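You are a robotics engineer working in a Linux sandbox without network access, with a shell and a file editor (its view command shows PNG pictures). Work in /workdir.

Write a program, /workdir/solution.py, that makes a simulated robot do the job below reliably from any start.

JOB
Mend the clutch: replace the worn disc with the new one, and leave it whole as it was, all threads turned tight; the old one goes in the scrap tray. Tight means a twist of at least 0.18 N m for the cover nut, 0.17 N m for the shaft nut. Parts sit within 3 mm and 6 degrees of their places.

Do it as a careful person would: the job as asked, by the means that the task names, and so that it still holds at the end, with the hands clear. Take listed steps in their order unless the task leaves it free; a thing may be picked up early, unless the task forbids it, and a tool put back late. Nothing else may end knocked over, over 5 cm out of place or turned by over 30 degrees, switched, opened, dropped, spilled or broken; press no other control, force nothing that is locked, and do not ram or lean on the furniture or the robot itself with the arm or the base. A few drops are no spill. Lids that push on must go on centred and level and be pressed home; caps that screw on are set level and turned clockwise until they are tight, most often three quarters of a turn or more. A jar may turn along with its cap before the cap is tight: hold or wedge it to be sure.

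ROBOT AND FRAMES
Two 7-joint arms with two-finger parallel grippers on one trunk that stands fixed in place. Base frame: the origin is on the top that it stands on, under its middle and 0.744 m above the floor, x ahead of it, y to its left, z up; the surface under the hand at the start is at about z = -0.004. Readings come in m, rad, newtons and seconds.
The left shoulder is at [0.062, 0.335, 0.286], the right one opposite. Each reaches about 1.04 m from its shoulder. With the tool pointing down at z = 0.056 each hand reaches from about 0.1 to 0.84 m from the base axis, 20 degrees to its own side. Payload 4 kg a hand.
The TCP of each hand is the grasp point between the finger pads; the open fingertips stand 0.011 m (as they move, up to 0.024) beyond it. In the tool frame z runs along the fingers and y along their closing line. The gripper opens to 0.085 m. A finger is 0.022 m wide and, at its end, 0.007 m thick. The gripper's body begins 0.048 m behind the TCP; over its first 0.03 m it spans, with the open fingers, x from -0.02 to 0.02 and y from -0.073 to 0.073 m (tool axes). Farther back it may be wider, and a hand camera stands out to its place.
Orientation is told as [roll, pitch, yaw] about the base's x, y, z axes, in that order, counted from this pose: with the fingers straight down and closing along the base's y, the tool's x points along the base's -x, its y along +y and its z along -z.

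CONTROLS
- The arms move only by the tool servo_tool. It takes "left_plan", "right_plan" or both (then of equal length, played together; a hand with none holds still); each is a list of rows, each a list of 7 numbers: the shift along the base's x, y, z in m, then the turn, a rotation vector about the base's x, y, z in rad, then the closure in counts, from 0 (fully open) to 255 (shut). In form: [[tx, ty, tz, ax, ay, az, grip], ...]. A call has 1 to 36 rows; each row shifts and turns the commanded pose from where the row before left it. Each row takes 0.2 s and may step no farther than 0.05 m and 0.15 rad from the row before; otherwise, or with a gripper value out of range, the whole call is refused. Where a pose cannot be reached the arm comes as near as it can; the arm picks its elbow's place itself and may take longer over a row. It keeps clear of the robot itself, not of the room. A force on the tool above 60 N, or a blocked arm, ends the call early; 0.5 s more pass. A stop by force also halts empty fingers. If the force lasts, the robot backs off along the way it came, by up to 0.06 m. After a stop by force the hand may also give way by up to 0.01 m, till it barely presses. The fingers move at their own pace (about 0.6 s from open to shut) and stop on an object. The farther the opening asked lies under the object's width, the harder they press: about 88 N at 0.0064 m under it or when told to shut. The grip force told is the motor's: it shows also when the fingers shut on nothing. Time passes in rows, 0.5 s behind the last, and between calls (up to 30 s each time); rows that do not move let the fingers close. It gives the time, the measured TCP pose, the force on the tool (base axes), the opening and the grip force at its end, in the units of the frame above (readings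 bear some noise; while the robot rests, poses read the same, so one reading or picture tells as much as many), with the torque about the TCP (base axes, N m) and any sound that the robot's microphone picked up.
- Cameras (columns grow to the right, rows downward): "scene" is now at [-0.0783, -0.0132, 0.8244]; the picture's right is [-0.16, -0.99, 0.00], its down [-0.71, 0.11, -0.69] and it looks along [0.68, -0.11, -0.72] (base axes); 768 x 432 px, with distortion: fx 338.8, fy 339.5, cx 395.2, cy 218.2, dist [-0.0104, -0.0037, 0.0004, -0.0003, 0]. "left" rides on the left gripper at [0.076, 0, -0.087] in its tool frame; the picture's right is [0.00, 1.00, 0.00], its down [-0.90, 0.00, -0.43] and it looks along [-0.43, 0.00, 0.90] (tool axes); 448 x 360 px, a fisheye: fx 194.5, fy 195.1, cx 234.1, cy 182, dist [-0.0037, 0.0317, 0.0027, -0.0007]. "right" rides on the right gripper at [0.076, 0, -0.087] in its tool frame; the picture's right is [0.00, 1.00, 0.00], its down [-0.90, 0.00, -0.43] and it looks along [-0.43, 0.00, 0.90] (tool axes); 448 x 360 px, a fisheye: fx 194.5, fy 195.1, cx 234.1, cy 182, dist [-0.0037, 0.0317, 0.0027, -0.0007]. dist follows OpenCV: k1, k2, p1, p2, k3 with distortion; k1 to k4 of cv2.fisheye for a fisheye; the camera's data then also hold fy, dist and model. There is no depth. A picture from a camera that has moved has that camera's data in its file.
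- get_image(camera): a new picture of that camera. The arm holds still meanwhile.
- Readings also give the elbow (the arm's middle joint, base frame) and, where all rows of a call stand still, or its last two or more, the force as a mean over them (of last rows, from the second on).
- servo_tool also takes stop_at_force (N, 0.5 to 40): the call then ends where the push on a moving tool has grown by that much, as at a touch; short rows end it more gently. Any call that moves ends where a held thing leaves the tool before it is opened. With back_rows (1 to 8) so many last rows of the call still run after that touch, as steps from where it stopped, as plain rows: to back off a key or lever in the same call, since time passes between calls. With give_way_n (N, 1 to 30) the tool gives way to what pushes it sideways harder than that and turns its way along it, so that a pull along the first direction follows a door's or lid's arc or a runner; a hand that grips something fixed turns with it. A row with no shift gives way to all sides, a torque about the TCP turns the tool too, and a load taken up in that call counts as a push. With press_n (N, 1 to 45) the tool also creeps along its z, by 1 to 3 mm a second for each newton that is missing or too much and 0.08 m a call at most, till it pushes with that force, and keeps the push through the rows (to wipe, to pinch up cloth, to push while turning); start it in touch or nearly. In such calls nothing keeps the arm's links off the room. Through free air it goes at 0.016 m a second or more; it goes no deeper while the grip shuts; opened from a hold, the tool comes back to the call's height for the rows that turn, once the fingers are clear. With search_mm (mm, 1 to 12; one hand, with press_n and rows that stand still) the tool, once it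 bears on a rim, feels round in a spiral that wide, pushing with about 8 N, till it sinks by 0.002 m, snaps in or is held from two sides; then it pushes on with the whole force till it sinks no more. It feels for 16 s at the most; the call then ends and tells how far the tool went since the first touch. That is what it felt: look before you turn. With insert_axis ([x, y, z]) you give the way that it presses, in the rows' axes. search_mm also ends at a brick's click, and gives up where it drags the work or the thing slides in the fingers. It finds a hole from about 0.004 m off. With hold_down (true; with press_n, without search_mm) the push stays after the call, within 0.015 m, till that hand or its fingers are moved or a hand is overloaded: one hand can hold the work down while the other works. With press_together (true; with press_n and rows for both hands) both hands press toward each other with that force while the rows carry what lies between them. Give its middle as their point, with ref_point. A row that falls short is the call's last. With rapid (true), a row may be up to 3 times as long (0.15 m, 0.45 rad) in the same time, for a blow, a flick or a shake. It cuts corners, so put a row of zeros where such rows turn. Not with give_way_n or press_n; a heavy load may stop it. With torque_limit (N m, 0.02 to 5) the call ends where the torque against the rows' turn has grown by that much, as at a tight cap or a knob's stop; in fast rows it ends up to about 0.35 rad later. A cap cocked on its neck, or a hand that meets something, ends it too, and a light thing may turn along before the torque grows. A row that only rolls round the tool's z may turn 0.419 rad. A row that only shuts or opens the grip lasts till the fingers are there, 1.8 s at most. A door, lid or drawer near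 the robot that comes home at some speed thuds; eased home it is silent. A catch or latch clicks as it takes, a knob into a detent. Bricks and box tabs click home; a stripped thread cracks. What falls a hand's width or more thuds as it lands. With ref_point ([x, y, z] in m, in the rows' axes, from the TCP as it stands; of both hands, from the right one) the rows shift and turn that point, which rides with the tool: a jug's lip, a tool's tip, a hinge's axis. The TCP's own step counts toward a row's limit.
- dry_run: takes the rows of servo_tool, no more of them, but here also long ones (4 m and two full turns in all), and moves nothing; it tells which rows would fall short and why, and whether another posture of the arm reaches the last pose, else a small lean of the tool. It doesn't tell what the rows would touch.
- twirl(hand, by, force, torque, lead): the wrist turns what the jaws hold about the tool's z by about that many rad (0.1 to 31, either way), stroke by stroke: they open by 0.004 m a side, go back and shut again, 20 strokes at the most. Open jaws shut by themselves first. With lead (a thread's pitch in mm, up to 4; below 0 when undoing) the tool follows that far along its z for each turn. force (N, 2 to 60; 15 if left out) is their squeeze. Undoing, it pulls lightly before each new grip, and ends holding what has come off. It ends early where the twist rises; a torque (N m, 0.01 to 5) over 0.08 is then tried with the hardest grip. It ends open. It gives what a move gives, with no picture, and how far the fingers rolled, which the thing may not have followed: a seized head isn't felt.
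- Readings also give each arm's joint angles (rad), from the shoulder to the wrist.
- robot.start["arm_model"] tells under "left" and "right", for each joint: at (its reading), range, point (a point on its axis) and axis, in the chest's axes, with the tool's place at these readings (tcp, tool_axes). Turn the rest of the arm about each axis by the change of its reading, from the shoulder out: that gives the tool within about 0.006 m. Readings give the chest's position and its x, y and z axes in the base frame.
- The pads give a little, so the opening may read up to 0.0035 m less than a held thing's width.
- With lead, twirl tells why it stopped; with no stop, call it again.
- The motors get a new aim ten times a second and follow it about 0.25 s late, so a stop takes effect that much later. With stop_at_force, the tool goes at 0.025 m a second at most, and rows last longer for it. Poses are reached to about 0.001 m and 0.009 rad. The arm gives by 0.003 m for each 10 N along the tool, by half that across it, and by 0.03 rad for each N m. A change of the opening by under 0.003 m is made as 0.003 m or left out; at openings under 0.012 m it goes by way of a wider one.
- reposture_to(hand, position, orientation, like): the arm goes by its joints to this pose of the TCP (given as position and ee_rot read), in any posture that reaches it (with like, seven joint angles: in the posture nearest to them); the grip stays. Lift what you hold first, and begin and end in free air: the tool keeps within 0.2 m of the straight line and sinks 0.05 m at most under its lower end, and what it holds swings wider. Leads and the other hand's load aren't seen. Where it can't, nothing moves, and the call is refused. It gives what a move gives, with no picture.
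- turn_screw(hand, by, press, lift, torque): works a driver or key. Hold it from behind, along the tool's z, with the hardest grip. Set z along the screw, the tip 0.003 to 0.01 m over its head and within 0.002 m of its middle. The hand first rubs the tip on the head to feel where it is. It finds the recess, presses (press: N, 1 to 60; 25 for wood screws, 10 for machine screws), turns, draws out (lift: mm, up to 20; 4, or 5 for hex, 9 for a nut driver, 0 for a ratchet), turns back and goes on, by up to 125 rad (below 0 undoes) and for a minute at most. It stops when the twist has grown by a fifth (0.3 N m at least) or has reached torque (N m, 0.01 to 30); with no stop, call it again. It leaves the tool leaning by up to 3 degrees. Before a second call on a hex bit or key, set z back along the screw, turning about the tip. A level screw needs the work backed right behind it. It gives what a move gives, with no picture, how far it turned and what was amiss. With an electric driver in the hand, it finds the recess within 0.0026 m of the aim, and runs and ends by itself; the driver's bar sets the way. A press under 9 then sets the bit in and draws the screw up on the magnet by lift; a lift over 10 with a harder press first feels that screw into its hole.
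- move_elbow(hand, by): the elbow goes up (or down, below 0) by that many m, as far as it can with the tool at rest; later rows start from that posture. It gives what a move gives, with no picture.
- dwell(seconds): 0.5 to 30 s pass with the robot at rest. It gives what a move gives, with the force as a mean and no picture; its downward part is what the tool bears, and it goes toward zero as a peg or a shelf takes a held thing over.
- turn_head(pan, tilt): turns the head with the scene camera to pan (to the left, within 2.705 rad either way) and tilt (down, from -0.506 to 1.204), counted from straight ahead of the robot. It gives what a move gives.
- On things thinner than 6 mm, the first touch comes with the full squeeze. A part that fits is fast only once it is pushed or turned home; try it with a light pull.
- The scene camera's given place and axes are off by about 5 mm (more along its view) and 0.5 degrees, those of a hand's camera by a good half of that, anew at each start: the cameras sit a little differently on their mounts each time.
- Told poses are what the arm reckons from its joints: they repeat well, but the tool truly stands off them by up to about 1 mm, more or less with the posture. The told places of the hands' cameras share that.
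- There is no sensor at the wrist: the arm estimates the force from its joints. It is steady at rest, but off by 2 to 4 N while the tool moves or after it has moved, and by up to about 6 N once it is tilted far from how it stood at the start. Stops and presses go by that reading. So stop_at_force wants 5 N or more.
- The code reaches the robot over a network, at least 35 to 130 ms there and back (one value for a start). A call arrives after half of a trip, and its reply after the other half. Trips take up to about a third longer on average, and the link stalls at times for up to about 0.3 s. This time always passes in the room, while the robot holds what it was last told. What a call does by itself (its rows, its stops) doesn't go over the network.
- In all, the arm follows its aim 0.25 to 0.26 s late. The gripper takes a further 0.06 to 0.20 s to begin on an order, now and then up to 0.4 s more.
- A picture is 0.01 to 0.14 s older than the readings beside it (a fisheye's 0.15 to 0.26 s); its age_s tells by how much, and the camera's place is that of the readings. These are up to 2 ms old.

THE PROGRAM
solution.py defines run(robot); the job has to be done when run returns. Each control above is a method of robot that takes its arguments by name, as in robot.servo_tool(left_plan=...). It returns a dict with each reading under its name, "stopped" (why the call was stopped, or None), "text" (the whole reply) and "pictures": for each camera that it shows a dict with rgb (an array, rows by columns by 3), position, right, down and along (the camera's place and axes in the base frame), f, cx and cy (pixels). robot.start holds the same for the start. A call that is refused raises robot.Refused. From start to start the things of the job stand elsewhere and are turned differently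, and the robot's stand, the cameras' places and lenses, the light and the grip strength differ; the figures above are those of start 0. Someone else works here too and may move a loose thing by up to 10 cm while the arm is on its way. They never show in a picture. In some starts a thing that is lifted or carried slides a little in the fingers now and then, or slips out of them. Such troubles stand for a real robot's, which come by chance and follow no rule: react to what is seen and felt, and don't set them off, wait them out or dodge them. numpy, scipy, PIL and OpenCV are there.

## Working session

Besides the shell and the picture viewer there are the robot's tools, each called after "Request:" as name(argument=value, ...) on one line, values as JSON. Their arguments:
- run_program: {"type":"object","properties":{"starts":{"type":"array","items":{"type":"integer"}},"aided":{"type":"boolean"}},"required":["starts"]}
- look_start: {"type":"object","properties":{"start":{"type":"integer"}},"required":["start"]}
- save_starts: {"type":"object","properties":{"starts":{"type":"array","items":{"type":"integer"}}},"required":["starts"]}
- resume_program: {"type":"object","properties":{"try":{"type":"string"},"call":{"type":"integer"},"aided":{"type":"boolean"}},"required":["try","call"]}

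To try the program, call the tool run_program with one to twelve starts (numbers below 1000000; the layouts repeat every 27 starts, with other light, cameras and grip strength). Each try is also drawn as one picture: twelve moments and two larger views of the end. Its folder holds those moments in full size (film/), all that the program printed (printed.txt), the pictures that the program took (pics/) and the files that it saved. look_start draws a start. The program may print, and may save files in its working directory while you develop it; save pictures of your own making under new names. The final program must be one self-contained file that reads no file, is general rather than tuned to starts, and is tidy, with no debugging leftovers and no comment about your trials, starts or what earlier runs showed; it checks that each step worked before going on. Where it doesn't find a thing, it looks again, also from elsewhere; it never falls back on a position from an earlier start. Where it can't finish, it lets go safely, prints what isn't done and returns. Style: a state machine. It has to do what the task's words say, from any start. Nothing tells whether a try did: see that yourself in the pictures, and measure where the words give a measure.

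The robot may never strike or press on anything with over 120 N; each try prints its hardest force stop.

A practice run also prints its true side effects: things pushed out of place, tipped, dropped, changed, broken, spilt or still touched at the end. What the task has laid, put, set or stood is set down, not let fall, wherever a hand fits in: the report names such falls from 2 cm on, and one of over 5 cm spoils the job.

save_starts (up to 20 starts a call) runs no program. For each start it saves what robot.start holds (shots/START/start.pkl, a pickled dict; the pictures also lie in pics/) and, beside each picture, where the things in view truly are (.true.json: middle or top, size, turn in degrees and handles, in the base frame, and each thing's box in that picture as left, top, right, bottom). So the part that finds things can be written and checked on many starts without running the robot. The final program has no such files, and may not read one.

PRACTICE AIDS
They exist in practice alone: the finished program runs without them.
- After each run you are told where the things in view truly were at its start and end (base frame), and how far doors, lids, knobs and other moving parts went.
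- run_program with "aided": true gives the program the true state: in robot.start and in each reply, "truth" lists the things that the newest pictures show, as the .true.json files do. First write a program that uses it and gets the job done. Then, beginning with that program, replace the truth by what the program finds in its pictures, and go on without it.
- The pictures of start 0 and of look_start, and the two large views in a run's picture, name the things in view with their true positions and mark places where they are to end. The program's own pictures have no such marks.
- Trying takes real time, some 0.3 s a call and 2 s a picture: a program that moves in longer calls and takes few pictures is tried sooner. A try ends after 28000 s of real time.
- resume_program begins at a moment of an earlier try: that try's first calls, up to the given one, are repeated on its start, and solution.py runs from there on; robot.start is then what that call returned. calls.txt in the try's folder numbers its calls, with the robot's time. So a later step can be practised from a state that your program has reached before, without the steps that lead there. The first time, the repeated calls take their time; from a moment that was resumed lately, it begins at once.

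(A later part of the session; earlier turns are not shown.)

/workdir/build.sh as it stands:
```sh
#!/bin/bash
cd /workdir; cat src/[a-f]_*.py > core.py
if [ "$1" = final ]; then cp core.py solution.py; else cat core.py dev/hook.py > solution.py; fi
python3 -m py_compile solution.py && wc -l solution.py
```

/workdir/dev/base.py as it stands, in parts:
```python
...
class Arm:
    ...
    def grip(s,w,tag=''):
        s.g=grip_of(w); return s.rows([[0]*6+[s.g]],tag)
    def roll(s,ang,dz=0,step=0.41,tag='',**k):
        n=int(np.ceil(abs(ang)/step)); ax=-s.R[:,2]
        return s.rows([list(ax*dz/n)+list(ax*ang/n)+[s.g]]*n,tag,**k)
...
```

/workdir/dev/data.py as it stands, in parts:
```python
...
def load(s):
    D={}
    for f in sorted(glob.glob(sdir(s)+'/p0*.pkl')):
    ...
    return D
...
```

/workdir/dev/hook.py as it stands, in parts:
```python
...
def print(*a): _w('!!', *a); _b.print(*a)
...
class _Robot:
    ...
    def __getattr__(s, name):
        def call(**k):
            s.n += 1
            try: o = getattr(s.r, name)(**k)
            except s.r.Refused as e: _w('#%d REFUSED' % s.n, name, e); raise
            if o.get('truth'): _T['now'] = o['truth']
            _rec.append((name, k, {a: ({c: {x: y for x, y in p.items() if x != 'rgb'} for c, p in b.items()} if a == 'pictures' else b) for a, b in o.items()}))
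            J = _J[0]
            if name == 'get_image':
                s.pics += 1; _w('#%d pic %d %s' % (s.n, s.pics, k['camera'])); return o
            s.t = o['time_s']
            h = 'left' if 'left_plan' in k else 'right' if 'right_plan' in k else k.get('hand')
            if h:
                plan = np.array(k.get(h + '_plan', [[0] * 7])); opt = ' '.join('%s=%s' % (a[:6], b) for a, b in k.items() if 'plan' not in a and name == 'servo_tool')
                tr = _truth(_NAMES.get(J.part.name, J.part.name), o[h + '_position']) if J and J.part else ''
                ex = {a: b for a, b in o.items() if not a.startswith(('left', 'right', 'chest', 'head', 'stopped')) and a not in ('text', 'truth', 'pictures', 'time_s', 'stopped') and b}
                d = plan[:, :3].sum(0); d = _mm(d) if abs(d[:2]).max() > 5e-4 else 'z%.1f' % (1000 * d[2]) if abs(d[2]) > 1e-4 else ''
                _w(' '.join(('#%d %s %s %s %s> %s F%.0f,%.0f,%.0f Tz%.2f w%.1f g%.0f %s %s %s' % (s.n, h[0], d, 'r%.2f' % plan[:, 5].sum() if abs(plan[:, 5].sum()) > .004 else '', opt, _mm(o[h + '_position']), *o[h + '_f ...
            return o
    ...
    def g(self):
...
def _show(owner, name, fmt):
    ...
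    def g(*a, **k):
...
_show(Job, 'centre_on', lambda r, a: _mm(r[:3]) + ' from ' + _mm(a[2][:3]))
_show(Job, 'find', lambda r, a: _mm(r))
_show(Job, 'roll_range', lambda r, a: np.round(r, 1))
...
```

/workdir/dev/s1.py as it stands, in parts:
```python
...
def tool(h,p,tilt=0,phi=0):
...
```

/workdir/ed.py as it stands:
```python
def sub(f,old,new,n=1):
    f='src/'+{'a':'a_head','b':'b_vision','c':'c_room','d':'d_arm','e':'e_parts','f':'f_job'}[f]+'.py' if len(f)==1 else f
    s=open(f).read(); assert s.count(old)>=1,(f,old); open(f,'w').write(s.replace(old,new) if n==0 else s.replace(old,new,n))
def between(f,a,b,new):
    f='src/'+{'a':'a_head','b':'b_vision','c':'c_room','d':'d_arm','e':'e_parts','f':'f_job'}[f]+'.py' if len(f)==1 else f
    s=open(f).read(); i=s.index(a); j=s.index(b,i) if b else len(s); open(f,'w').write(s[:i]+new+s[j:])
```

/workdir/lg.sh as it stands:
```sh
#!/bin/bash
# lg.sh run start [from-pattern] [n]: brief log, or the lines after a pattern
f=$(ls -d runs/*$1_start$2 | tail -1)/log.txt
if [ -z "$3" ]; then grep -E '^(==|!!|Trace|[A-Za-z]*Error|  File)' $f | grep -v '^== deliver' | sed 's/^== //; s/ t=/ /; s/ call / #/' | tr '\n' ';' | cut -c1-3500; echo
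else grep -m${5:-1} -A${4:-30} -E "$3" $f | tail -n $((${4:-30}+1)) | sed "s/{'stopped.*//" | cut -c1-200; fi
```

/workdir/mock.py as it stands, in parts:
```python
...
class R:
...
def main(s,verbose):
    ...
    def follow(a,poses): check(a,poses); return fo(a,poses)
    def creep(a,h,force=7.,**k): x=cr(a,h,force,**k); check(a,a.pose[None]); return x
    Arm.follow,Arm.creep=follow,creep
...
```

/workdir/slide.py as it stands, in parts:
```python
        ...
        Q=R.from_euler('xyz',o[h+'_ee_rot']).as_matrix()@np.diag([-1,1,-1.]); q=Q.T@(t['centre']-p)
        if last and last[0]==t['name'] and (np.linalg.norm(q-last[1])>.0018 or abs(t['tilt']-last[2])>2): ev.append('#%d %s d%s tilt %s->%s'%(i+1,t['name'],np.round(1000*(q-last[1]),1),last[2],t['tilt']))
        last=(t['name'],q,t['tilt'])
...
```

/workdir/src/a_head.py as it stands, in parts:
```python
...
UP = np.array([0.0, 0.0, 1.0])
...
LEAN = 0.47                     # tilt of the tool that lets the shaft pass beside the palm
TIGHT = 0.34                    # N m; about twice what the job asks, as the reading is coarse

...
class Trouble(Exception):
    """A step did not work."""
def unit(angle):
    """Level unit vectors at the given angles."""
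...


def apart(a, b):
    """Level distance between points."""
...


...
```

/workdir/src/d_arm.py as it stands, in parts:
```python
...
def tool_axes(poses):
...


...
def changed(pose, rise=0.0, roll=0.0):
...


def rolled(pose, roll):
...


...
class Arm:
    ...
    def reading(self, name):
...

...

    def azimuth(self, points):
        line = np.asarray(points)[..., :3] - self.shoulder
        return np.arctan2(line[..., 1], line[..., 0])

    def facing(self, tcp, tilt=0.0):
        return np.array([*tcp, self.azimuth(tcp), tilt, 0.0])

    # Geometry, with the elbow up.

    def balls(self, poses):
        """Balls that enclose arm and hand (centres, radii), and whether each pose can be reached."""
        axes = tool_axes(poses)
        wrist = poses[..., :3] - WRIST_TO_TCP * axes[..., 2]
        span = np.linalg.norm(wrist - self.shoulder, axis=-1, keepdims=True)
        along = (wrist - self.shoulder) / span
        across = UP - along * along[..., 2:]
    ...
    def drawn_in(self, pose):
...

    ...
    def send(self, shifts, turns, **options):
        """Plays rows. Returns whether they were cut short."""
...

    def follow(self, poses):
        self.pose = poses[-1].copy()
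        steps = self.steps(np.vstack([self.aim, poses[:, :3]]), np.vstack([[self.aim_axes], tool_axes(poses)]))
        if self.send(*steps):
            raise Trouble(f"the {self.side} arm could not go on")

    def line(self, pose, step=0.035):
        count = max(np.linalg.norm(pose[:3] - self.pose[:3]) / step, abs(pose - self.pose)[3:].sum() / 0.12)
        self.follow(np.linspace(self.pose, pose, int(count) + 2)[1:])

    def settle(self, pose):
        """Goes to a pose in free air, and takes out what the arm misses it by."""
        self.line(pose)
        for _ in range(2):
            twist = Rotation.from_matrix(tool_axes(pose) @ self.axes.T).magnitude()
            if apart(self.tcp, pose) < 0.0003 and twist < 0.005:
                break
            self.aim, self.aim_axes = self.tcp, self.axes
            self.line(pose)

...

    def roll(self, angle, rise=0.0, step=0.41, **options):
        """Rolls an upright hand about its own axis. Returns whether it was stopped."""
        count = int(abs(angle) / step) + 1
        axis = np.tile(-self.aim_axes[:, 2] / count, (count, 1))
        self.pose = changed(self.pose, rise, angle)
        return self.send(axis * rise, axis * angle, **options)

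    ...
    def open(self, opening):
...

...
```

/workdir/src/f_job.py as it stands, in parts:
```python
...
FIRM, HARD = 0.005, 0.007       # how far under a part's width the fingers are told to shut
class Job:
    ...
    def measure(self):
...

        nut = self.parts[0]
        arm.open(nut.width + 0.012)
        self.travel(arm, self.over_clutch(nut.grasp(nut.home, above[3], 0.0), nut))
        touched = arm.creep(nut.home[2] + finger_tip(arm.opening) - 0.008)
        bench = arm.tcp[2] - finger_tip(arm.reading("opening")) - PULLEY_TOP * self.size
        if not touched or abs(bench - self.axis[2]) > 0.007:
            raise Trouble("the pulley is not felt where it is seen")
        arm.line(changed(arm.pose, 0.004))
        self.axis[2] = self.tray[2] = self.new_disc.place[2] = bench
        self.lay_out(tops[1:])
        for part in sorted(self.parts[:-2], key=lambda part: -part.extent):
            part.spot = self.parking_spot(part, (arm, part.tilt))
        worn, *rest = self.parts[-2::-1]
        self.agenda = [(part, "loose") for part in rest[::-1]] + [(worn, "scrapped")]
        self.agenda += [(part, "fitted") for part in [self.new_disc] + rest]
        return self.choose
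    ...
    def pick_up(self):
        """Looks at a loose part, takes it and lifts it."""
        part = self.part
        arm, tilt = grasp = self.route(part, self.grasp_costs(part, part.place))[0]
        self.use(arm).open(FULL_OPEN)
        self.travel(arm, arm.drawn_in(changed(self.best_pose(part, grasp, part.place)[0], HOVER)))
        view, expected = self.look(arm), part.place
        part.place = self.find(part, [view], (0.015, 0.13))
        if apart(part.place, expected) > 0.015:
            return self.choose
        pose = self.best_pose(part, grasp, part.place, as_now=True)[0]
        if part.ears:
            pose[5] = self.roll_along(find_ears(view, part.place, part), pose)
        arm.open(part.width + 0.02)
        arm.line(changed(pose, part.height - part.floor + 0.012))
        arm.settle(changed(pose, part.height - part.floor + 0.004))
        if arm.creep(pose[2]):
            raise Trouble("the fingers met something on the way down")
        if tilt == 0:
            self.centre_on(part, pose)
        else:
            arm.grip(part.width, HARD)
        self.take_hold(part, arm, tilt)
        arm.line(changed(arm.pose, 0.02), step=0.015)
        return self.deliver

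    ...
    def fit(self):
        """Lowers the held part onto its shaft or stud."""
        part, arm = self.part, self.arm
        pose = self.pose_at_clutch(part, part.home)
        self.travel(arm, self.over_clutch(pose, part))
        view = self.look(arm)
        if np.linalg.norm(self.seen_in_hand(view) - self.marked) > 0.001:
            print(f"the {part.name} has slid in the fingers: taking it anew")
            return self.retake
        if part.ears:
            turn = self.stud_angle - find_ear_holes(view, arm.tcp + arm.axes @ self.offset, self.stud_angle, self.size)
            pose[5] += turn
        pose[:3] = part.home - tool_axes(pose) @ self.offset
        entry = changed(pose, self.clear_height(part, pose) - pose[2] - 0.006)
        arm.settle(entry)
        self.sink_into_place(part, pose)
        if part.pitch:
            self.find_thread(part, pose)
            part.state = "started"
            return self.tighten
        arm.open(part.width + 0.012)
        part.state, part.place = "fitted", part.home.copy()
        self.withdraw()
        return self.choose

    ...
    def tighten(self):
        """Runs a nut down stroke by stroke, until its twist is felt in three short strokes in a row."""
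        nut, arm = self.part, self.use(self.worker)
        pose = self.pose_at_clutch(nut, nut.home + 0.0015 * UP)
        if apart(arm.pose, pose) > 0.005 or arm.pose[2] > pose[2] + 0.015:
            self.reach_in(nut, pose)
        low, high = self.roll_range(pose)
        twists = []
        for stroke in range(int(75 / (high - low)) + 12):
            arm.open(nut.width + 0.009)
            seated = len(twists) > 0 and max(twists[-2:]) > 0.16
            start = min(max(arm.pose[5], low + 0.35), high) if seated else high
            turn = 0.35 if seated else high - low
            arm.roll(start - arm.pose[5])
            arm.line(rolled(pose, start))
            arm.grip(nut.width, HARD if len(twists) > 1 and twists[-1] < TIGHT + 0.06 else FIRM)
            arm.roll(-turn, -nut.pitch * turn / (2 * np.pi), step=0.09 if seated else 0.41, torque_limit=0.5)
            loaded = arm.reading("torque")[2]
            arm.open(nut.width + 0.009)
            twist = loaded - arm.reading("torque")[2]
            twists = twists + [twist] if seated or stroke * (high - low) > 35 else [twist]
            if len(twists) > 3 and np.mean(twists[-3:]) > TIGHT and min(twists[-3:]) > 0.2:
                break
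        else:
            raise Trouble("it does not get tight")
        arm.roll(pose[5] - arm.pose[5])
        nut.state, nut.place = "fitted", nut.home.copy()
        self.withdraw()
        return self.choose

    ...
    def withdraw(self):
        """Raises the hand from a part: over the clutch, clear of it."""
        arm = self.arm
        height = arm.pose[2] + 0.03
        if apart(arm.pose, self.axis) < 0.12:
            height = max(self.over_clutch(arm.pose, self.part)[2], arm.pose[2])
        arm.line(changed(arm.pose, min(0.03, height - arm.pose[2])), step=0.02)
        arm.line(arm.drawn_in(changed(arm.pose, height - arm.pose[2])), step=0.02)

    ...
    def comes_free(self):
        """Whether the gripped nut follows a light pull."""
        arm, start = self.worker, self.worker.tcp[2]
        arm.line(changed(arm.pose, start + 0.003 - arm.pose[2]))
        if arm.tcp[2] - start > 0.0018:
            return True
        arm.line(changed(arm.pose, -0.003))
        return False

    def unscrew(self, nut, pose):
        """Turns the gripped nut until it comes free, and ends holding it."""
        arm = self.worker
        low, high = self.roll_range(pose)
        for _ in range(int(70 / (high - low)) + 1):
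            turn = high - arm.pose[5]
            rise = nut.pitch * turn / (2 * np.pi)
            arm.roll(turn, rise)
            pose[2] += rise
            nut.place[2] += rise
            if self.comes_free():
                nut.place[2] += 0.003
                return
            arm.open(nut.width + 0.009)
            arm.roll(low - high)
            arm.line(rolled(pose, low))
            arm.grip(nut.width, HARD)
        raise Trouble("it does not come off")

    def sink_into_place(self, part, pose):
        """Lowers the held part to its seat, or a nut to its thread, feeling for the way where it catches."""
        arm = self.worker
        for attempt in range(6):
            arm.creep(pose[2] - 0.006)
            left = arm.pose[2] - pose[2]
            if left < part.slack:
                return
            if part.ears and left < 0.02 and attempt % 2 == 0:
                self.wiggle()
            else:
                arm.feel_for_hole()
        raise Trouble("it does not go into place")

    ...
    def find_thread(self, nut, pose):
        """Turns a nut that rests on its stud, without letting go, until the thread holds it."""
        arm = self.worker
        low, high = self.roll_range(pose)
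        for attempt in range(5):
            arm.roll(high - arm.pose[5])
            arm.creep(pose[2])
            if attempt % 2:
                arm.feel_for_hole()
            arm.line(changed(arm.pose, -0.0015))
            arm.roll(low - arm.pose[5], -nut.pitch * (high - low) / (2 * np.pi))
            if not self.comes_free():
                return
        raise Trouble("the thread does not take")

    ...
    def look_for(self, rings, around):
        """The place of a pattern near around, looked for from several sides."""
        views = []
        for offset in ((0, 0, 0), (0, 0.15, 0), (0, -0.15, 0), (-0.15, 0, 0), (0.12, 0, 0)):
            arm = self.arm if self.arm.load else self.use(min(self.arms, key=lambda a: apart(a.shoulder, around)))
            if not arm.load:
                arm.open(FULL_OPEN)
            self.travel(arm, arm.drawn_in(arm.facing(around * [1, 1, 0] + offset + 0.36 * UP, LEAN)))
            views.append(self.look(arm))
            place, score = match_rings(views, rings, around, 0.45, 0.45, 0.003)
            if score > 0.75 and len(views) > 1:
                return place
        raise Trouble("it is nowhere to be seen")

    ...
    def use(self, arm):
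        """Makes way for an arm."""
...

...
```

```bash
cd /workdir && python3 - <<'E'
exec(open('ed.py').read())
# aim filter, nudge, no settle
between('d','    def follow(self','    def line(','''    def follow(self, poses):
        """Goes through poses in free air. The robot's aim drifts, so our note of it is drawn toward the tool."""
        self.pose = poses[-1].copy()
        steps = self.steps(np.vstack([self.aim, poses[:, :3]]), np.vstack([[self.aim_axes], tool_axes(poses)]))
        if self.send(*steps):
            raise Trouble(f"the {self.side} arm could not go on")
        shift, turn = self.steps(np.array([self.aim, self.tcp]), np.array([self.aim_axes, self.axes]))
        self.aim = self.aim + shift[0] * [0.25, 0.25, 0.5]
        self.aim_axes = Rotation.from_rotvec(0.25 * turn[0]).as_matrix() @ self.aim_axes

''')
between('d','    def settle(self','    def creep(','''    def nudge(self, rise):
        """Pulls or pushes lightly, as the arm gives."""
        self.pose = changed(self.pose, rise)
        self.send([rise * UP], np.zeros((1, 3)))

''')
sub('d','''    def roll(self, angle, rise=0.0, step=0.41, **options):
        """Rolls an upright hand about its own axis. Returns whether it was stopped."""''','''    def roll(self, angle, rise=0.0, step=0.41):
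        """Rolls an upright hand about its own axis."""''')
sub('d','return self.send(axis * rise, axis * angle, **options)','''if self.send(axis * rise, axis * angle):
            raise Trouble(f"the {self.side} hand could not turn")''')
sub('f','arm.settle(','arm.line(',0)
sub('f','''        arm.line(changed(pose, part.height - part.floor + 0.012))
''','')
between('f','        arm, start = self.worker, self.worker.tcp[2]','    def unscrew','''        arm, start = self.worker, self.worker.tcp[2]
        pull = max(start + 0.003 - arm.aim[2], 0.0025)
        arm.nudge(pull)
        if arm.tcp[2] - start > 0.0016:
            return True
        arm.nudge(-pull)
        return False

''')
sub('f','''            if self.comes_free():
                nut.place[2] += 0.003
                return''','''            before = arm.tcp[2]
            if self.comes_free():
                nut.place[2] += arm.tcp[2] - before
                return''')
sub('f','arm.line(changed(arm.pose, -0.003))','arm.nudge(-0.003)')
sub('f','arm.line(changed(arm.pose, -0.0015))','arm.nudge(-0.0015)')
between('f','        twists = []\n','        arm.roll(pose[5] - arm.pose[5])\n        nut.state','''        for _ in range(int(60 / (high - low)) + 1):
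            if self.stroke(nut, rolled(pose, high), high - low, FIRM) > SEATED:
                break
        twists, squeeze = [], FIRM
        while len(twists) < 3 or np.mean(twists[-3:]) < TIGHT:
            if len(twists) > 9:
                if np.mean(twists[-6:]) < TIGHT_ENOUGH:
                    raise Trouble("it does not get tight")
                break
            start = arm.pose[5] if arm.pose[5] - 0.8 > low else min(low + 3.3, high)
            twists.append(self.stroke(nut, rolled(pose, start), 0.8, squeeze))
            squeeze = HARD if twists[-1] < TIGHT else squeeze
''')
sub('f','''    def sink_into_place''','''    def stroke(self, nut, start, turn, squeeze):
        """Turns a nut clockwise once, the fingers slipping on it when it is tight. Returns the twist."""
        arm = self.worker
        if arm.opening < nut.width:
            arm.open(nut.width + 0.009)
        if abs(start[5] - arm.pose[5]) > 0.1:
            arm.roll(start[5] - arm.pose[5])
        arm.line(start)
        arm.grip(nut.width, squeeze)
        arm.roll(-turn, -nut.pitch * turn / (2 * np.pi), step=0.41 if turn > 1 else 0.1)
        loaded = arm.reading("torque")[2]
        arm.open(nut.width + 0.009)
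        return loaded - arm.reading("torque")[2]

    def sink_into_place''')
sub('a','TIGHT = 0.34                    # N m; about twice what the job asks, as the reading is coarse','SEATED, TIGHT_ENOUGH, TIGHT = 0.15, 0.24, 0.38      # twists; well over what the job asks, as the reading is coarse')
sub('f','self.marked) > 0.001:','self.marked) > 0.0025:')
sub('f','arm.line(changed(arm.pose, min(0.03, height - arm.pose[2])), step=0.02)','arm.line(arm.drawn_in(changed(arm.pose, min(0.03, height - arm.pose[2]))), step=0.02)')
sub('f','arm.drawn_in(arm.facing(around * [1, 1, 0] + offset + 0.36 * UP, LEAN))','arm.viewpoint(around + offset)')
sub('d','''    # Geometry, with''','''    def viewpoint(self, place):
        """A pose above all clutter from which the hand's camera sees a place."""
        distance = max(apart(place, self.shoulder), 0.3)
        tcp = self.shoulder * [1, 1, 0] + distance * unit(self.azimuth(place)) + 0.36 * UP
        return self.drawn_in(self.facing(tcp, np.clip(distance - 0.15, 0.0, 0.6)))

    # Geometry, with''')
sub('f','''            arm.roll(high - arm.pose[5])
            arm.creep(pose[2])''','''            arm.nudge(0.001)
            arm.roll(high - arm.pose[5])
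            arm.creep(pose[2])''')
sub('dev/hook.py',"{x: y for x, y in p.items() if x != 'rgb'}","{x: cv2.imencode('.png', y)[1] if x == 'rgb' else y for x, y in p.items()}")
sub('dev/hook.py',"_show(Job, 'find', ","_show(Job, 'stroke', lambda r, a: '%.2f' % r)\n_show(Job, 'find', ")
E
./build.sh; L=1 python3 mock.py 4 | cut -c1-100
```

```text
1371 solution.py
4 right cpu 4 min 20 {} shaft nuR0.0@0.71,-0.09 pulleyR0.0@0.67,-0.57 spacerR0.0@0.63,-0.63 cover nu
```

Request:
run_program(starts=[0,2,3,7,12,25], aided=true)

```text
start 0: the program ran to its end; ended at 1436 s after 869 calls; force stops 0; side effects: none; picture: runs/016_start0/film.png
truly, at the start (base frame, m): new disc middle [0.768, -0.04, 0.006], turned -172.0 degrees; clutch cover middle [0.646, -0.316, 0.064], turned 88.0 degrees; belt pulley middle [0.646, -0.316, 0.106], turned 88.0 degrees; cover nut middle [0.643, -0.39, 0.057], turned -117.0 degrees; cover nut middle [0.649, -0.242, 0.057], turned -55.0 degrees; shaft nut middle [0.646, -0.316, 0.123], turned 55.0 degrees; leaflet middle [0.519, 0.059, 0.135], turned -92.0 degrees; leaflet middle [0.43, -0.377, 0.135], turned 88.0 degrees; felt washer middle [0.282, 0.136, 0.015], turned -92.0 degrees; tension nut middle [0.26, -0.372, 0.013], turned -92.0 degrees; tension nut middle [0.262, -0.316, 0.013], turned -92.0 degrees; felt washer middle [0.284, 0.194, 0.015], turned -92.0 degrees; tension nut middle [0.265, -0.259, 0.013], turned -92.0 degrees; eyelet bar middle [0.296, -0.062, 0.005], turned -92.0 degrees; tension disc middle [0.224, 0.138, 0.014], turned -92.0 degrees; felt washer middle [0.286, 0.252, 0.015], turned -92.0 degrees
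truly, at the end (base frame, m): clutch cover middle [0.646, -0.316, 0.064], turned 87.0 degrees; belt pulley middle [0.646, -0.316, 0.106], turned 87.0 degrees; cover nut middle [0.643, -0.39, 0.057], turned -56.0 degrees; cover nut middle [0.649, -0.242, 0.057], turned 0.0 degrees; shaft nut middle [0.646, -0.316, 0.122], turned -33.0 degrees; worn disc middle [0.764, 0.142, 0.01], turned 82.0 degrees; leaflet middle [0.365, -0.815, 0.135], turned -92.0 degrees; waistband patch middle [0.206, -0.669, 0.014], turned -92.0 degrees; pocket sample middle [0.106, -0.665, 0.014], turned -92.0 degrees; zip sample middle [0.155, -0.581, 0.016], turned -92.0 degrees; leaflet middle [0.411, 0.544, 0.135], turned 88.0 degrees; sample rest middle [0.154, -0.602, 0.004], turned -92.0 degrees
tighten cover nut: it does not get tight
tighten cover nut: it does not get tight
tighten shaft nut: it does not get tight
The new disc is in, the nuts are tight and the worn disc lies in the scrap tray.

start 2: the program ran to its end; ended at 886 s after 596 calls; force stops 0; side effects: none; picture: runs/016_start2/film.png
truly, at the start (base frame, m): new disc middle [0.969, 0.155, 0.004], turned -82.0 degrees; clutch cover middle [0.658, -0.284, 0.062], turned 85.0 degrees; belt pulley middle [0.658, -0.284, 0.105], turned 85.0 degrees; cover nut middle [0.651, -0.359, 0.056], turned 143.0 degrees; cover nut middle [0.664, -0.209, 0.056], turned -32.0 degrees; shaft nut middle [0.658, -0.284, 0.122], turned -128.0 degrees; scrap tray top [0.781, 0.068, -0.003], turned 36.0 degrees; leaflet middle [0.547, 0.096, 0.123], turned -95.0 degrees; leaflet middle [0.355, -0.771, 0.123], turned -95.0 degrees; felt washer middle [0.318, 0.177, 0.013], turned -95.0 degrees; eyelet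 bar middle [0.319, -0.015, 0.003], turned -95.0 degrees; waistband patch middle [0.2, -0.613, 0.012], turned -95.0 degrees; felt washer middle [0.323, 0.24, 0.013], turned -95.0 degrees; tension disc middle [0.255, 0.182, 0.013], turned -95.0 degrees; zip sample middle [0.156, -0.53, 0.014], turned -95.0 degrees; pocket sample middle [0.107, -0.605, 0.012], turned -95.0 degrees
truly, at the end (base frame, m): new disc middle [0.658, -0.284, 0.038], turned -153.0 degrees; clutch spring middle [0.838, -0.204, 0.002], turned 90.0 degrees; clutch cover middle [0.738, -0.465, 0.017], turned 79.0 degrees; spacer collar middle [0.658, -0.565, -0.001], turned 59.0 degrees; belt pulley middle [0.719, -0.103, 0.002], turned 100.0 degrees; cover nut middle [0.618, -0.604, 0.003], turned -7.0 degrees; shaft nut middle [0.617, -0.524, 0.001], turned 42.0 degrees; worn disc middle [0.783, 0.07, 0.008], turned 50.0 degrees; scrap tray top [0.781, 0.068, -0.003], turned 36.0 degrees; leaflet middle [0.355, -0.771, 0.123], turned -95.0 degrees; waistband patch middle [0.2, -0.613, 0.012], turned -95.0 degrees; pocket sample middle [0.107, -0.605, 0.012], turned -95.0 degrees; trims board middle [0.129, -0.822, 0.013], turned -95.0 degrees
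pick_up new disc: the fingers met something on the way down
recover new disc: the left arm could not go on
pick_up spring: it is not where it was
search spring: it is nowhere to be seen
search spring: it is nowhere to be seen
search spring: it is nowhere to be seen
search spring: it is nowhere to be seen
search spring: it is nowhere to be seen
search spring: it is nowhere to be seen
search spring: it is nowhere to be seen
search spring: it is nowhere to be seen
Not done: spring is not fitted; cover is not fitted; cover nut is not fitted; cover nut is not fitted; spacer is not fitted; pulley is not fitted; shaft nut is not fitted

start 3: the program ran to its end; ended at 940 s after 616 calls; force stops 0; side effects: none; picture: runs/016_start3/film.png
truly, at the start (base frame, m): clutch cover middle [0.676, -0.276, 0.063], turned 85.0 degrees; belt pulley middle [0.676, -0.276, 0.107], turned 85.0 degrees; cover nut middle [0.669, -0.351, 0.056], turned 85.0 degrees; cover nut middle [0.682, -0.201, 0.056], turned 85.0 degrees; shaft nut middle [0.676, -0.276, 0.125], turned -84.0 degrees; scrap tray top [0.789, -0.079, -0.002], turned 134.0 degrees; leaflet middle [0.457, -0.327, 0.133], turned 85.0 degrees; tension nut middle [0.293, -0.258, 0.01], turned -95.0 degrees; tension nut middle [0.288, -0.316, 0.01], turned -95.0 degrees; tension nut middle [0.298, -0.201, 0.01], turned -95.0 degrees; beehive spring middle [0.236, -0.253, 0.011], turned -95.0 degrees; beehive spring middle [0.231, -0.311, 0.011], turned -95.0 degrees; beehive spring middle [0.241, -0.196, 0.011], turned -95.0 degrees; spring board middle [0.236, -0.253, -0.002], turned -95.0 degrees; leaflet middle [0.566, 0.105, 0.133], turned -95.0 degrees; seat bush middle [0.178, -0.248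, 0.008], turned -95.0 degrees
truly, at the end (base frame, m): new disc middle [0.676, -0.275, 0.038], turned 38.0 degrees; clutch spring middle [0.876, -0.276, 0.003], turned 83.0 degrees; clutch cover middle [0.756, -0.456, 0.018], turned 80.0 degrees; belt pulley middle [0.656, -0.556, 0.003], turned 59.0 degrees; cover nut middle [0.214, 0.343, 0.014], turned -29.0 degrees; shaft nut middle [0.716, -0.596, 0.002], turned -155.0 degrees; worn disc middle [0.79, -0.085, 0.008], turned 38.0 degrees; scrap tray top [0.789, -0.079, -0.002], turned 134.0 degrees; leaflet middle [0.372, -0.762, 0.133], turned -95.0 degrees; waistband patch middle [0.214, -0.61, 0.013], turned -95.0 degrees; pocket sample middle [0.125, -0.603, 0.012], turned -95.0 degrees; trims board middle [0.146, -0.813, 0.012], turned -95.0 degrees
pick_up spring: it is not where it was
search spring: it is nowhere to be seen
search spring: it is nowhere to be seen
search spring: it is nowhere to be seen
search spring: it is nowhere to be seen
search spring: it is nowhere to be seen
search spring: it is nowhere to be seen
search spring: it is nowhere to be seen
search spring: it is nowhere to be seen
Not done: spring is not fitted; cover is not fitted; cover nut is not fitted; cover nut is not fitted; spacer is not fitted; pulley is not fitted; shaft nut is not fitted

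start 7: the program ran to its end; ended at 1598 s after 945 calls; force stops 0; side effects: none; picture: runs/016_start7/film.png
truly, at the start (base frame, m): new disc middle [0.059, -0.202, 0.009], turned 127.0 degrees; clutch cover middle [0.303, 0.179, 0.071], turned -96.0 degrees; belt pulley middle [0.303, 0.179, 0.117], turned -96.0 degrees; cover nut middle [0.311, 0.259, 0.065], turned -84.0 degrees; cover nut middle [0.295, 0.1, 0.064], turned -96.0 degrees; shaft nut middle [0.303, 0.179, 0.135], turned -96.0 degrees; scrap tray top [0.201, -0.021, 0.002], turned -80.0 degrees; leaflet middle [0.522, 0.227, 0.137], turned -96.0 degrees; leaflet middle [0.406, -0.203, 0.137], turned 84.0 degrees; scrap tray middle [0.201, -0.021, 0.009], turned -80.0 degrees
truly, at the end (base frame, m): clutch cover middle [0.303, 0.179, 0.071], turned -96.0 degrees; belt pulley middle [0.303, 0.179, 0.117], turned -97.0 degrees; cover nut middle [0.311, 0.259, 0.064], turned -150.0 degrees; cover nut middle [0.295, 0.1, 0.064], turned -131.0 degrees; shaft nut middle [0.303, 0.179, 0.135], turned -19.0 degrees; worn disc middle [0.202, -0.018, 0.013], turned 124.0 degrees; scrap tray top [0.201, -0.021, 0.002], turned -80.0 degrees; square mast middle [0.351, 0.657, 0.114], turned -96.0 degrees; overlock cone middle [0.246, 0.708, 0.049], turned -96.0 degrees; overlock cone middle [0.237, 0.618, 0.049], turned -96.0 degrees; overlock cone middle [0.147, 0.627, 0.049], turned -96.0 degrees; leaflet middle [0.484, -0.694, 0.137], turned -96.0 degrees; thread reel middle [0.138, -0.648, 0.007], turned -96.0 degrees; mast block middle [0.351, 0.657, 0.013], turned -96.0 degrees
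tighten cover nut: it does not get tight
The new disc is in, the nuts are tight and the worn disc lies in the scrap tray.

start 12: the program ran to its end; ended at 1164 s after 671 calls; force stops 0; side effects: none; picture: runs/016_start12/film.png
truly, at the start (base frame, m): clutch cover middle [0.676, -0.249, 0.06], turned 87.0 degrees; belt pulley middle [0.676, -0.249, 0.103], turned 87.0 degrees; cover nut middle [0.672, -0.323, 0.053], turned 87.0 degrees; cover nut middle [0.681, -0.175, 0.053], turned 87.0 degrees; shaft nut middle [0.676, -0.249, 0.12], turned 7.0 degrees; scrap tray top [0.811, -0.012, -0.004], turned 173.0 degrees; leaflet middle [0.557, 0.129, 0.125], turned -93.0 degrees; felt washer middle [0.324, 0.207, 0.012], turned -93.0 degrees; eyelet bar middle [0.331, 0.013, 0.002], turned -93.0 degrees; felt washer middle [0.328, 0.268, 0.012], turned -93.0 degrees; tension disc middle [0.263, 0.211, 0.012], turned -93.0 degrees; leaflet middle [0.459, -0.306, 0.125], turned 87.0 degrees; tension disc middle [0.267, 0.272, 0.012], turned -93.0 degrees; felt washer middle [0.331, 0.329, 0.012], turned -93.0 degrees; disc board middle [0.267, 0.272, 0.003], turned -93.0 degrees; tension nut middle [0.291, -0.241, 0.008], turned -93.0 degrees
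truly, at the end (base frame, m): new disc middle [0.677, -0.249, 0.036], turned -176.0 degrees; clutch cover middle [0.677, -0.249, 0.06], turned 87.0 degrees; spacer collar middle [0.716, -0.569, -0.002], turned 59.0 degrees; belt pulley middle [0.627, -0.595, 0.001], turned 42.0 degrees; cover nut middle [0.672, -0.323, 0.053], turned -110.0 degrees; cover nut middle [0.545, -0.592, 0.002], turned -55.0 degrees; worn disc middle [0.81, -0.009, 0.006], turned 87.0 degrees; scrap tray top [0.811, -0.012, -0.004], turned 173.0 degrees; leaflet middle [0.384, -0.742, 0.125], turned -93.0 degrees; waistband patch middle [0.229, -0.596, 0.012], turned -93.0 degrees; trims board middle [0.16, -0.799, 0.012], turned -93.0 degrees; pocket sample middle [0.129, -0.59, 0.012], turned -93.0 degrees; leaflet middle [0.459, 0.616, 0.125], turned 87.0 degrees
pick_up cover nut: the fingers met something on the way down
pick_up cover nut: the fingers did not find it
pick_up cover nut: the fingers met something on the way down
pick_up cover nut: the fingers met something on the way down
pick_up cover nut: the fingers met something on the way down
pick_up cover nut: the fingers met something on the way down
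pick_up cover nut: the fingers met something on the way down
pick_up cover nut: the fingers met something on the way down
pick_up cover nut: the fingers met something on the way down
Not done: cover nut is not fitted; spacer is not fitted; pulley is not fitted; shaft nut is not fitted

start 25: the program ran to its end; ended at 860 s after 509 calls; force stops 0; side effects: none; picture: runs/016_start25/film.png
truly, at the start (base frame, m): new disc middle [0.197, -0.173, 0.011], turned -34.0 degrees; clutch cover middle [0.262, 0.259, 0.072], turned -84.0 degrees; belt pulley middle [0.262, 0.259, 0.117], turned -84.0 degrees; cover nut middle [0.255, 0.338, 0.065], turned -84.0 degrees; cover nut middle [0.27, 0.181, 0.065], turned -84.0 degrees; shaft nut middle [0.262, 0.259, 0.137], turned 83.0 degrees; scrap tray top [0.175, 0.076, 0.004], turned -161.0 degrees; leaflet middle [0.44, -0.095, 0.136], turned 96.0 degrees; leaflet middle [0.468, 0.35, 0.136], turned -84.0 degrees; square mast middle [0.215, 0.737, 0.115], turned -84.0 degrees; leaflet middle [0.472, 0.793, 0.136], turned 96.0 degrees; scrap tray middle [0.175, 0.076, 0.011], turned -161.0 degrees; eyelet bar middle [0.645, 0.056, 0.01], turned 96.0 degrees
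truly, at the end (base frame, m): new disc middle [0.197, -0.173, 0.011], turned -34.0 degrees; clutch spring middle [0.242, 0.459, 0.009], turned -78.0 degrees; clutch cover middle [0.303, -0.401, 0.025], turned -102.0 degrees; spacer collar middle [0.622, -0.019, 0.006], turned -177.0 degrees; belt pulley middle [0.162, -0.08, 0.009], turned 173.0 degrees; cover nut middle [0.763, -0.321, 0.01], turned 121.0 degrees; cover nut middle [0.242, -0.1, 0.01], turned 141.0 degrees; shaft nut middle [0.602, 0.04, 0.008], turned -179.0 degrees; worn disc middle [0.262, 0.259, 0.046], turned -84.0 degrees; scrap tray top [0.175, 0.076, 0.004], turned -161.0 degrees; square mast middle [0.215, 0.737, 0.115], turned -84.0 degrees; overlock cone middle [0.11, 0.676, 0.046], turned -84.0 degrees; overlock cone middle [0.101, 0.766, 0.046], turned -84.0 degrees; mast block middle [0.215, 0.737, 0.014], turned -84.0 degrees; overlock cone middle [0.021, 0.667, 0.046], turned -84.0 degrees; overlock cone middle [0.012, 0.757, 0.046], turned -84.0 degrees
take_off worn disc: the fingers did not find it
take_off worn disc: the fingers did not find it
take_off worn disc: the fingers did not find it
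take_off worn disc: the fingers did not find it
take_off worn disc: the fingers did not find it
take_off worn disc: the fingers did not find it
take_off worn disc: the fingers did not find it
take_off worn disc: the fingers did not find it
take_off worn disc: the fingers did not find it
Not done: worn disc is not scrapped; new disc is not fitted; spring is not fitted; cover is not fitted; cover nut is not fitted; cover nut is not fitted; spacer is not fitted; pulley is not fitted; shaft nut is not fitted
```

```bash
cd /workdir && sed -i 's/>.0018 or/>.0028 or/' slide.py && python3 slide.py 016; for s in 0 7 12; do grep -E '^== tighten|stroke' runs/016_start$s/log.txt | sed 's/ t=.*//; s/  .. stroke//' | tr '\n' ' ' | sed 's/== /\n/g'; done; echo; ./lg.sh 016 25 '== take_off worn' 10; ./lg.sh 016 2 '== pick_up new' 17;  ./lg.sh 016 12 '== pick_up cover nut' 14 2
```

```text
016_start0 #347 worn disc d[-2.2  0.9  4.6] tilt 0->1; #633 cover nut d[-2.5 -1.4  1.2] tilt 0->0
016_start12 
016_start2 
016_start25 
016_start3 
016_start7 

tighten cover nut  0.30  0.07  0.18  -0.02  -0.03  0.02  -0.03  -0.18  -0.03  0.00  -0.06 
tighten cover nut  -0.27  0.17  -0.03  -0.16  0.02  0.07  0.00  -0.01  0.11  -0.07  0.03  0.04 
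tighten cover nut  0.44  0.51  0.19  0.32  0.36  0.37  0.52 
tighten cover nut  0.04  0.14  -0.07  -0.04  -0.01  0.63  0.21  0.61  0.46 
tighten shaft nut  0.21  0.00  -0.11  0.17  -0.03  -0.04  -0.04  -0.11  -0.03  0.06  0.00 
tighten shaft nut  -0.11  -0.05  0.01  0.51  0.35  0.47  0.60 
tighten cover nut  -0.03  0.02  -0.23  -0.06  0.18  -0.02  -0.03  -0.08  0.00  -0.01  -0.02  0.01  0.00  0.01  0.00 
tighten cover nut  0.00  -0.01  -0.01  0.04  0.00  0.12  0.77  0.58  0.48  0.57 
tighten cover nut  0.06  0.02  -0.02  -0.06  0.00  0.06  -0.02  -0.06  -0.01  0.08  0.11  0.62  0.64  0.59  0.65 
tighten shaft nut  -0.02  -0.04  -0.04  -0.10  -0.02  -0.02  0.78  0.79  0.98  0.78 
tighten cover nut  0.03  0.02  -0.01  0.11  -0.05  -0.04  0.23  0.34  0.47  0.49 
== take_off worn disc t=762 call 432
#433 r > [240.4 452.0 56.7] F1,-0,-2 Tz0.04 w42.9 g0 T[263 259 35] y-84 t0
#434 r z130.2 > [240.5 451.9 186.6] F-0,-1,-1 Tz0.06 w42.9 g0
#435 r [19.6 -200.1 0.6] r-0.10 > [260.4 251.4 187.4] F-1,1,-1 Tz-0.17 w42.9 g0
#436 r z-99.6 > [260.8 252.7 88.7] F1,-1,-1 Tz-0.05 w42.9 g0
#437 r z-18.8 stop_a=7.0> [259.9 252.3 69.0] F2,-1,0 Tz0.18 w42.9 g0
#438 r > [260.3 252.4 69.2] F0,-1,-0 Tz0.04 w31.7 g82
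#439 r > [260.1 252.3 69.2] F-0,-2,-0 Tz-0.12 w31.7 g83 T[262 259 35] y-84 t0
!! take_off worn disc: the fingers did not find it
== recover worn disc t=772 call 439
#440 r > [260.4 252.3 69.2] F2,1,0 Tz0.13 w40.5 g1 T[263 260 35] y-84 t0
== pick_up new disc t=586 call 334
  .. route ('left', 0.85, '[237.6 396.0 -6.8]')
#335 r [-76.3 -37.5 358.5] > [699.9 26.5 420.4] F0,1,-1 Tz0.00 w40.1 g0 T[969 155 -7] y-82 t0
#336 r [-485.8 -753.4 -0.2] r-1.97 > [213.1 -725.8 420.3] F1,-0,-0 Tz0.01 w40.1 g0
#337 l > [214.4 725.9 420.2] F-1,0,0 Tz-0.37 w85.1 g0
#338 l [665.8 -555.2 -0.1] r-1.92 > [880.0 170.9 419.4] F-1,2,-2 Tz-0.25 w85.1 g0
#339 l [73.8 -1.2 -339.9] > [954.4 169.3 81.2] F-0,3,-3 Tz-0.17 w85.1 g0
#340 l > [953.6 169.5 80.9] F-0,2,-1 Tz-0.27 w85.1 g0
#341 pic 27 left
  .. match_rings [973.0 150.0 -6.8] 0.95
  .. find [970.1 155.2 -6.8]
#342 l > [953.6 169.5 80.9] F0,1,-1 Tz-0.28 w46.4 g0
#343 l [5.0 -4.6 -38.5] > [958.4 164.1 42.2] F-1,4,-3 Tz-0.33 w46.4 g0
#344 l z-17.2 stop_a=7.0> [961.6 165.1 34.7] F-1,3,-2 Tz-0.28 w46.4 g0
!! pick_up new disc: the fingers met something on the way down
== recover new disc t=614 call 344
#345 l > [961.9 165.6 33.9] F-1,3,-2 Tz-0.29 w38.4 g0
#346 l z30.0 > [957.6 165.4 51.5] F-1,3,-4 Tz-0.13 w38.4 g0
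== pick_up cover nut t=1049 call 566
  .. route ('right', 0.0, None)
#567 r > [671.3 -322.5 173.1] F1,-0,0 Tz0.09 w85.1 g0
#568 r [-75.3 -266.0 -0.1] r-0.46 > [596.6 -588.5 173.0] F0,1,2 Tz-0.01 w85.1 g0 T[545 -592 -7] y-55 t180
#569 r z-90.9 > [596.7 -588.6 81.8] F-1,-0,2 Tz0.08 w85.1 g0
#570 r > [596.5 -588.7 82.1] F-1,-0,2 Tz0.07 w85.1 g0
#571 pic 43 right
  .. match_rings [610.5 -586.6 -7.7] 0.87
  .. find [605.0 -590.5 -7.7]
#572 r > [596.5 -588.7 82.2] F-0,-0,2 Tz0.07 w44.8 g0
#573 r [8.5 -1.9 -42.0] > [605.4 -590.7 39.5] F-1,0,2 Tz0.09 w44.8 g0
#574 r z-12.8 stop_a=7.0> [605.0 -590.6 30.9] F0,0,2 Tz0.08 w44.8 g0 stopped in row 3: TOUCH
!! pick_up cover nut: the fingers met something on the way down
== recover cover nut t=1058 call 574
#575 r > [605.4 -590.3 32.2] F-1,1,4 Tz0.07 w36.0 g1
```

```bash
cd /workdir && cat > moved.py <<'E'
"""when did things that are not at hand move?"""
import pickle,numpy as np,sys,glob,re
for f in sorted(sum([glob.glob(f'runs/{a}*/rec.pkl') for a in sys.argv[1:]],[])):
    st,rec=pickle.load(open(f,'rb')); last={}; ev=[]
    states=[(int(m[2]),m[1]) for m in re.finditer(r'^== (.*) t=\d+ call (\d+)',open(f[:-7]+'log.txt').read(),re.M)]
    for i,(n,k,o) in enumerate(rec):
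        if n!='servo_tool': continue
        h='left' if 'left_plan' in k else 'right'; p=np.array(o[h+'_position']); S=[s for c,s in states if c<=i][-1]
        now={}
        for t in o.get('truth',[]):
            if 'centre' in t: now.setdefault(t['name'],[]).append(np.array([*t['centre'],t['tilt']/1000]))
        for name,cs in now.items():
            if name in last and len(last[name])==len(cs) and rec[i-1][0]!='get_image':
                for c in cs:
                    d=min(np.linalg.norm(c-b) for b in last[name])
                    if d>.003 and not (o[h+'_finger_force']>5 and np.linalg.norm((c[:3]-p)[:2])<.025): ev.append('#%d %s: %s %.0f t%.0f'%(i+1,S,name,d*1000,c[3]*1000))
        last=now
    print(f.split('/')[1],'; '.join(ev[:10]))
E
python3 moved.py 016; grep -E 'parking_spot|size' runs/016_start12/log.txt; python3 - <<'E'
import re,glob,collections,numpy as np
W=collections.defaultdict(list)
for f in glob.glob('/workdir/runs/01[56]*/log.txt'):
    s=open(f).read(); size=float(re.findall(r'size ([\d.]+)',s)[-1])
    for m in re.finditer(r'== (?:park|scrap|fit) (.*) t=.*\n#.* w([\d.]+) g(\d+)',s):
        if int(m[3])>5: W[m[1]].append(float(m[2])/size)
for k,v in W.items(): print(k,np.round([min(v),np.mean(v),max(v)],1))
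E
./lg.sh 016 7 '== fit cover nut' 44 | grep -vE 'r5.80|^#[0-9]+ l > .*g0$' | cut -c1-130
```

```text
016_start0 #4 survey : leaflet 497 t0; #28 survey : leaflet 497 t0; #29 survey : leaflet 443 t0; #48 measure : leaflet 443 t0; #126 park shaft nut: leaflet 443 t0; #135 take_off pulley: leaflet 445 t0; #238 take_off cover nut: leaflet 921 t0; #295 park cover nut: leaflet 443 t0; #446 fit cover nut: leaflet 921 t0; #609 pick_up cover nut: leaflet 443 t0
016_start12 #29 survey : leaflet 442 t0; #46 survey : leaflet 442 t0; #48 measure : leaflet 442 t0; #151 park pulley: leaflet 442 t0; #160 take_off spacer: leaflet 446 t0; #175 park spacer: belt pulley 63 t0; #240 park cover nut: cover nut 188 t180; #355 scrap worn disc: leaflet 497 t0; #365 pick_up new disc: leaflet 888 t0; #367 pick_up new disc: leaflet 497 t0
016_start2 #29 survey : leaflet 447 t0; #46 survey : leaflet 447 t0; #48 measure : leaflet 447 t0; #126 park shaft nut: leaflet 447 t0; #135 take_off pulley: leaflet 441 t0; #162 park spacer: leaflet 447 t0; #171 take_off cover nut: leaflet 441 t0; #222 park cover nut: leaflet 447 t0; #283 take_off cover: leaflet 441 t0; #336 pick_up new disc: leaflet 888 t0
016_start25 #5 survey : leaflet 443 t0; #48 measure : leaflet 443 t0; #71 measure : leaflet 443 t0; #75 measure : leaflet 446 t0; #79 measure : leaflet 443 t0; #86 measure : leaflet 443 t0; #87 measure : leaflet 446 t0; #149 park shaft nut: leaflet 443 t0; #160 take_off pulley: leaflet 446 t0; #168 park pulley: leaflet 443 t0
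016_start3 #29 survey : leaflet 443 t0; #46 survey : leaflet 443 t0; #48 measure : leaflet 443 t0; #119 park shaft nut: leaflet 443 t0; #128 take_off pulley: leaflet 446 t0; #137 park pulley: leaflet 443 t0; #146 take_off spacer: leaflet 446 t0; #155 park spacer: leaflet 443 t0; #164 take_off cover nut: leaflet 446 t0; #164 take_off cover nut: tension nut 57 t0
016_start7 #46 survey : leaflet 497 t0; #144 park shaft nut: eyelet bar 3 t0; #158 park pulley: leaflet 445 t0; #167 take_off spacer: leaflet 445 t0; #400 park cover nut: leaflet 443 t0; #454 scrap worn disc: leaflet 445 t0; #476 fit new disc: leaflet 445 t0; #554 fit cover nut: leaflet 922 t0; #834 pick_up pulley: leaflet 445 t0; #851 fit pulley: leaflet 445 t0
  .. parking_spot ('cover', '[756.3 -428.4]')
  .. parking_spot ('pulley', '[656.3 -528.4]')
  .. parking_spot ('shaft nut', '[616.3 -428.4]')
  .. parking_spot ('spacer', '[716.3 -568.4]')
  .. parking_spot ('cover nut', '[596.3 -588.4]')
  .. parking_spot ('cover nut', '[116.3 -88.4]')
  .. parking_spot ('spring', '[856.3 -168.4]')
  size 0.930 [676.3 -248.4 -7.7] [1.4 0.2 1.1 -1.2 -0.6 -1.8] ['[680.9 -174.1]', '[672.1 -322.5]']
shaft nut [31.3 31.9 32.3]
pulley [56.7 57.2 57.8]
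spacer [27.2 27.5 27.7]
cover nut [25.2 25.6 26. ]
cover [43.7 43.9 44. ]
spring [25.3 25.7 26.1]
worn disc [31.6 31.8 32. ]
new disc [31.3 31.7 32. ]
== fit cover nut t=930 call 553
#554 l z311.2 > [364.6 520.4 365.2] F0,-1,-0 Tz0.04 w25.5 g61 T[364 520 330] y44 t1
#555 l [-70.1 -421.1 -0.3] r-2.64 > [293.9 99.1 365.1] F1,-1,-2 Tz-0.02 w25.5 g61 T[294 99 329] y-107 t0
#556 l z-175.2 > [294.9 99.1 188.7] F1,0,-1 Tz-0.11 w25.5 g61 T[295 100 153] y-107 t0
#557 l > [294.5 99.2 188.8] F1,-1,-1 Tz-0.01 w25.5 g60 T[294 100 153] y-107 t0
#558 pic 38 left
  .. seen_in_hand [0.9 0.6 35.6] offset [-0.0 -0.1 35.6]
#559 l z-85.2 > [295.0 99.1 104.1] F1,-2,-1 Tz-0.14 w25.5 g61 T[295 100 69] y-107 t0
#560 l z-21.9 stop_a=7.0> [294.9 99.4 94.4] F2,-0,2 Tz0.13 w25.5 g61 T[295 100 59] y-107 t0 stopped in row 4: TOUCH
  .. roll_range [-2.9 -0.4]
#561 l z1.0 > [294.9 99.4 94.4] F3,-1,-2 Tz0.14 w25.5 g61
#562 l r0.90 > [294.5 99.1 95.4] F1,-0,-0 Tz0.03 w25.5 g61 T[294 99 60] y-56 t0
#563 l z-7.3 stop_a=7.0> [294.7 99.0 94.4] F1,-1,1 Tz0.05 w25.5 g61 T[295 99 59] y-56 t0 stopped in row 2: TOUCH
#564 l z-1.5 > [294.7 99.0 94.4] F0,-0,3 Tz0.05 w25.5 g62
#565 l z-0.4 r-2.50 > [294.4 99.0 94.2] F1,0,5 Tz0.05 w25.5 g61 T[295 100 59] y161 t0
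#566 l z4.7 > [294.4 99.0 94.2] F2,-2,-8 Tz0.05 w25.5 g61
#567 l z-4.7 > [294.4 99.0 94.2] F0,1,4 Tz0.05 w25.5 g61
== tighten cover nut t=950 call 567
  .. roll_range [-2.9 -0.4]
#569 l r2.50 > [295.5 98.5 92.7] F1,-0,-1 Tz-0.04 w35.2 g0
#570 l z-3.0 > [295.3 99.1 89.3] F1,0,-0 Tz0.15 w35.2 g0
#571 l > [295.1 99.1 89.4] F1,0,-0 Tz0.19 w25.5 g39
#572 l z-0.4 r-2.50 > [294.3 99.2 89.0] F-4,-0,1 Tz0.09 w25.5 g39 T[295 100 58] y18 t0
#573 l > [294.5 99.2 89.1] F1,0,0 Tz0.12 w35.2 g0 T[295 100 58] y17 t0
  .. stroke -0.03
#574 l r2.50 > [295.2 98.7 88.9] F-0,-1,-2 Tz-0.11 w35.2 g0
#575 l z0.5 > [294.9 98.9 88.7] F0,-2,-2 Tz-0.05 w35.2 g0
#576 l > [295.0 98.9 88.8] F0,-1,-2 Tz-0.07 w25.5 g40
#577 l z-0.4 r-2.50 > [294.3 99.3 88.4] F-3,-1,1 Tz0.12 w25.5 g40 T[295 100 58] y-126 t0
  .. stroke 0.02
#579 l r2.50 > [295.1 98.7 88.4] F1,-1,1 Tz-0.07 w35.2 g0
#580 l z0.8 > [295.0 98.8 89.3] F1,0,-1 Tz0.00 w35.2 g0
#581 l > [295.1 98.9 89.3] F1,-0,-1 Tz0.01 w25.5 g40 T[295 100 58] y-127 t0
#582 l z-0.4 r-2.50 > [294.4 99.6 89.0] F-3,0,1 Tz-0.05 w25.5 g39 T[295 100 58] y90 t0
  .. stroke -0.23
#584 l r2.50 > [294.6 99.0 88.3] F1,-0,-1 Tz0.06 w35.2 g0
#585 l z0.5 > [294.6 99.1 88.9] F2,-0,-1 Tz0.06 w35.2 g0
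#586 l > [295.0 99.1 89.1] F2,1,-0 Tz0.03 w26.0 g39
#587 l z-0.4 r-2.50 > [294.5 99.3 88.8] F-0,0,2 Tz0.00 w26.0 g40 T[295 100 57] y-53 t0
#588 l > [294.8 99.4 88.3] F2,0,-1 Tz0.06 w35.2 g0 T[295 100 57] y-54 t0
  .. stroke -0.06
#589 l r2.50 > [295.1 99.1 88.5] F0,-0,-0 Tz0.11 w35.2 g0
```

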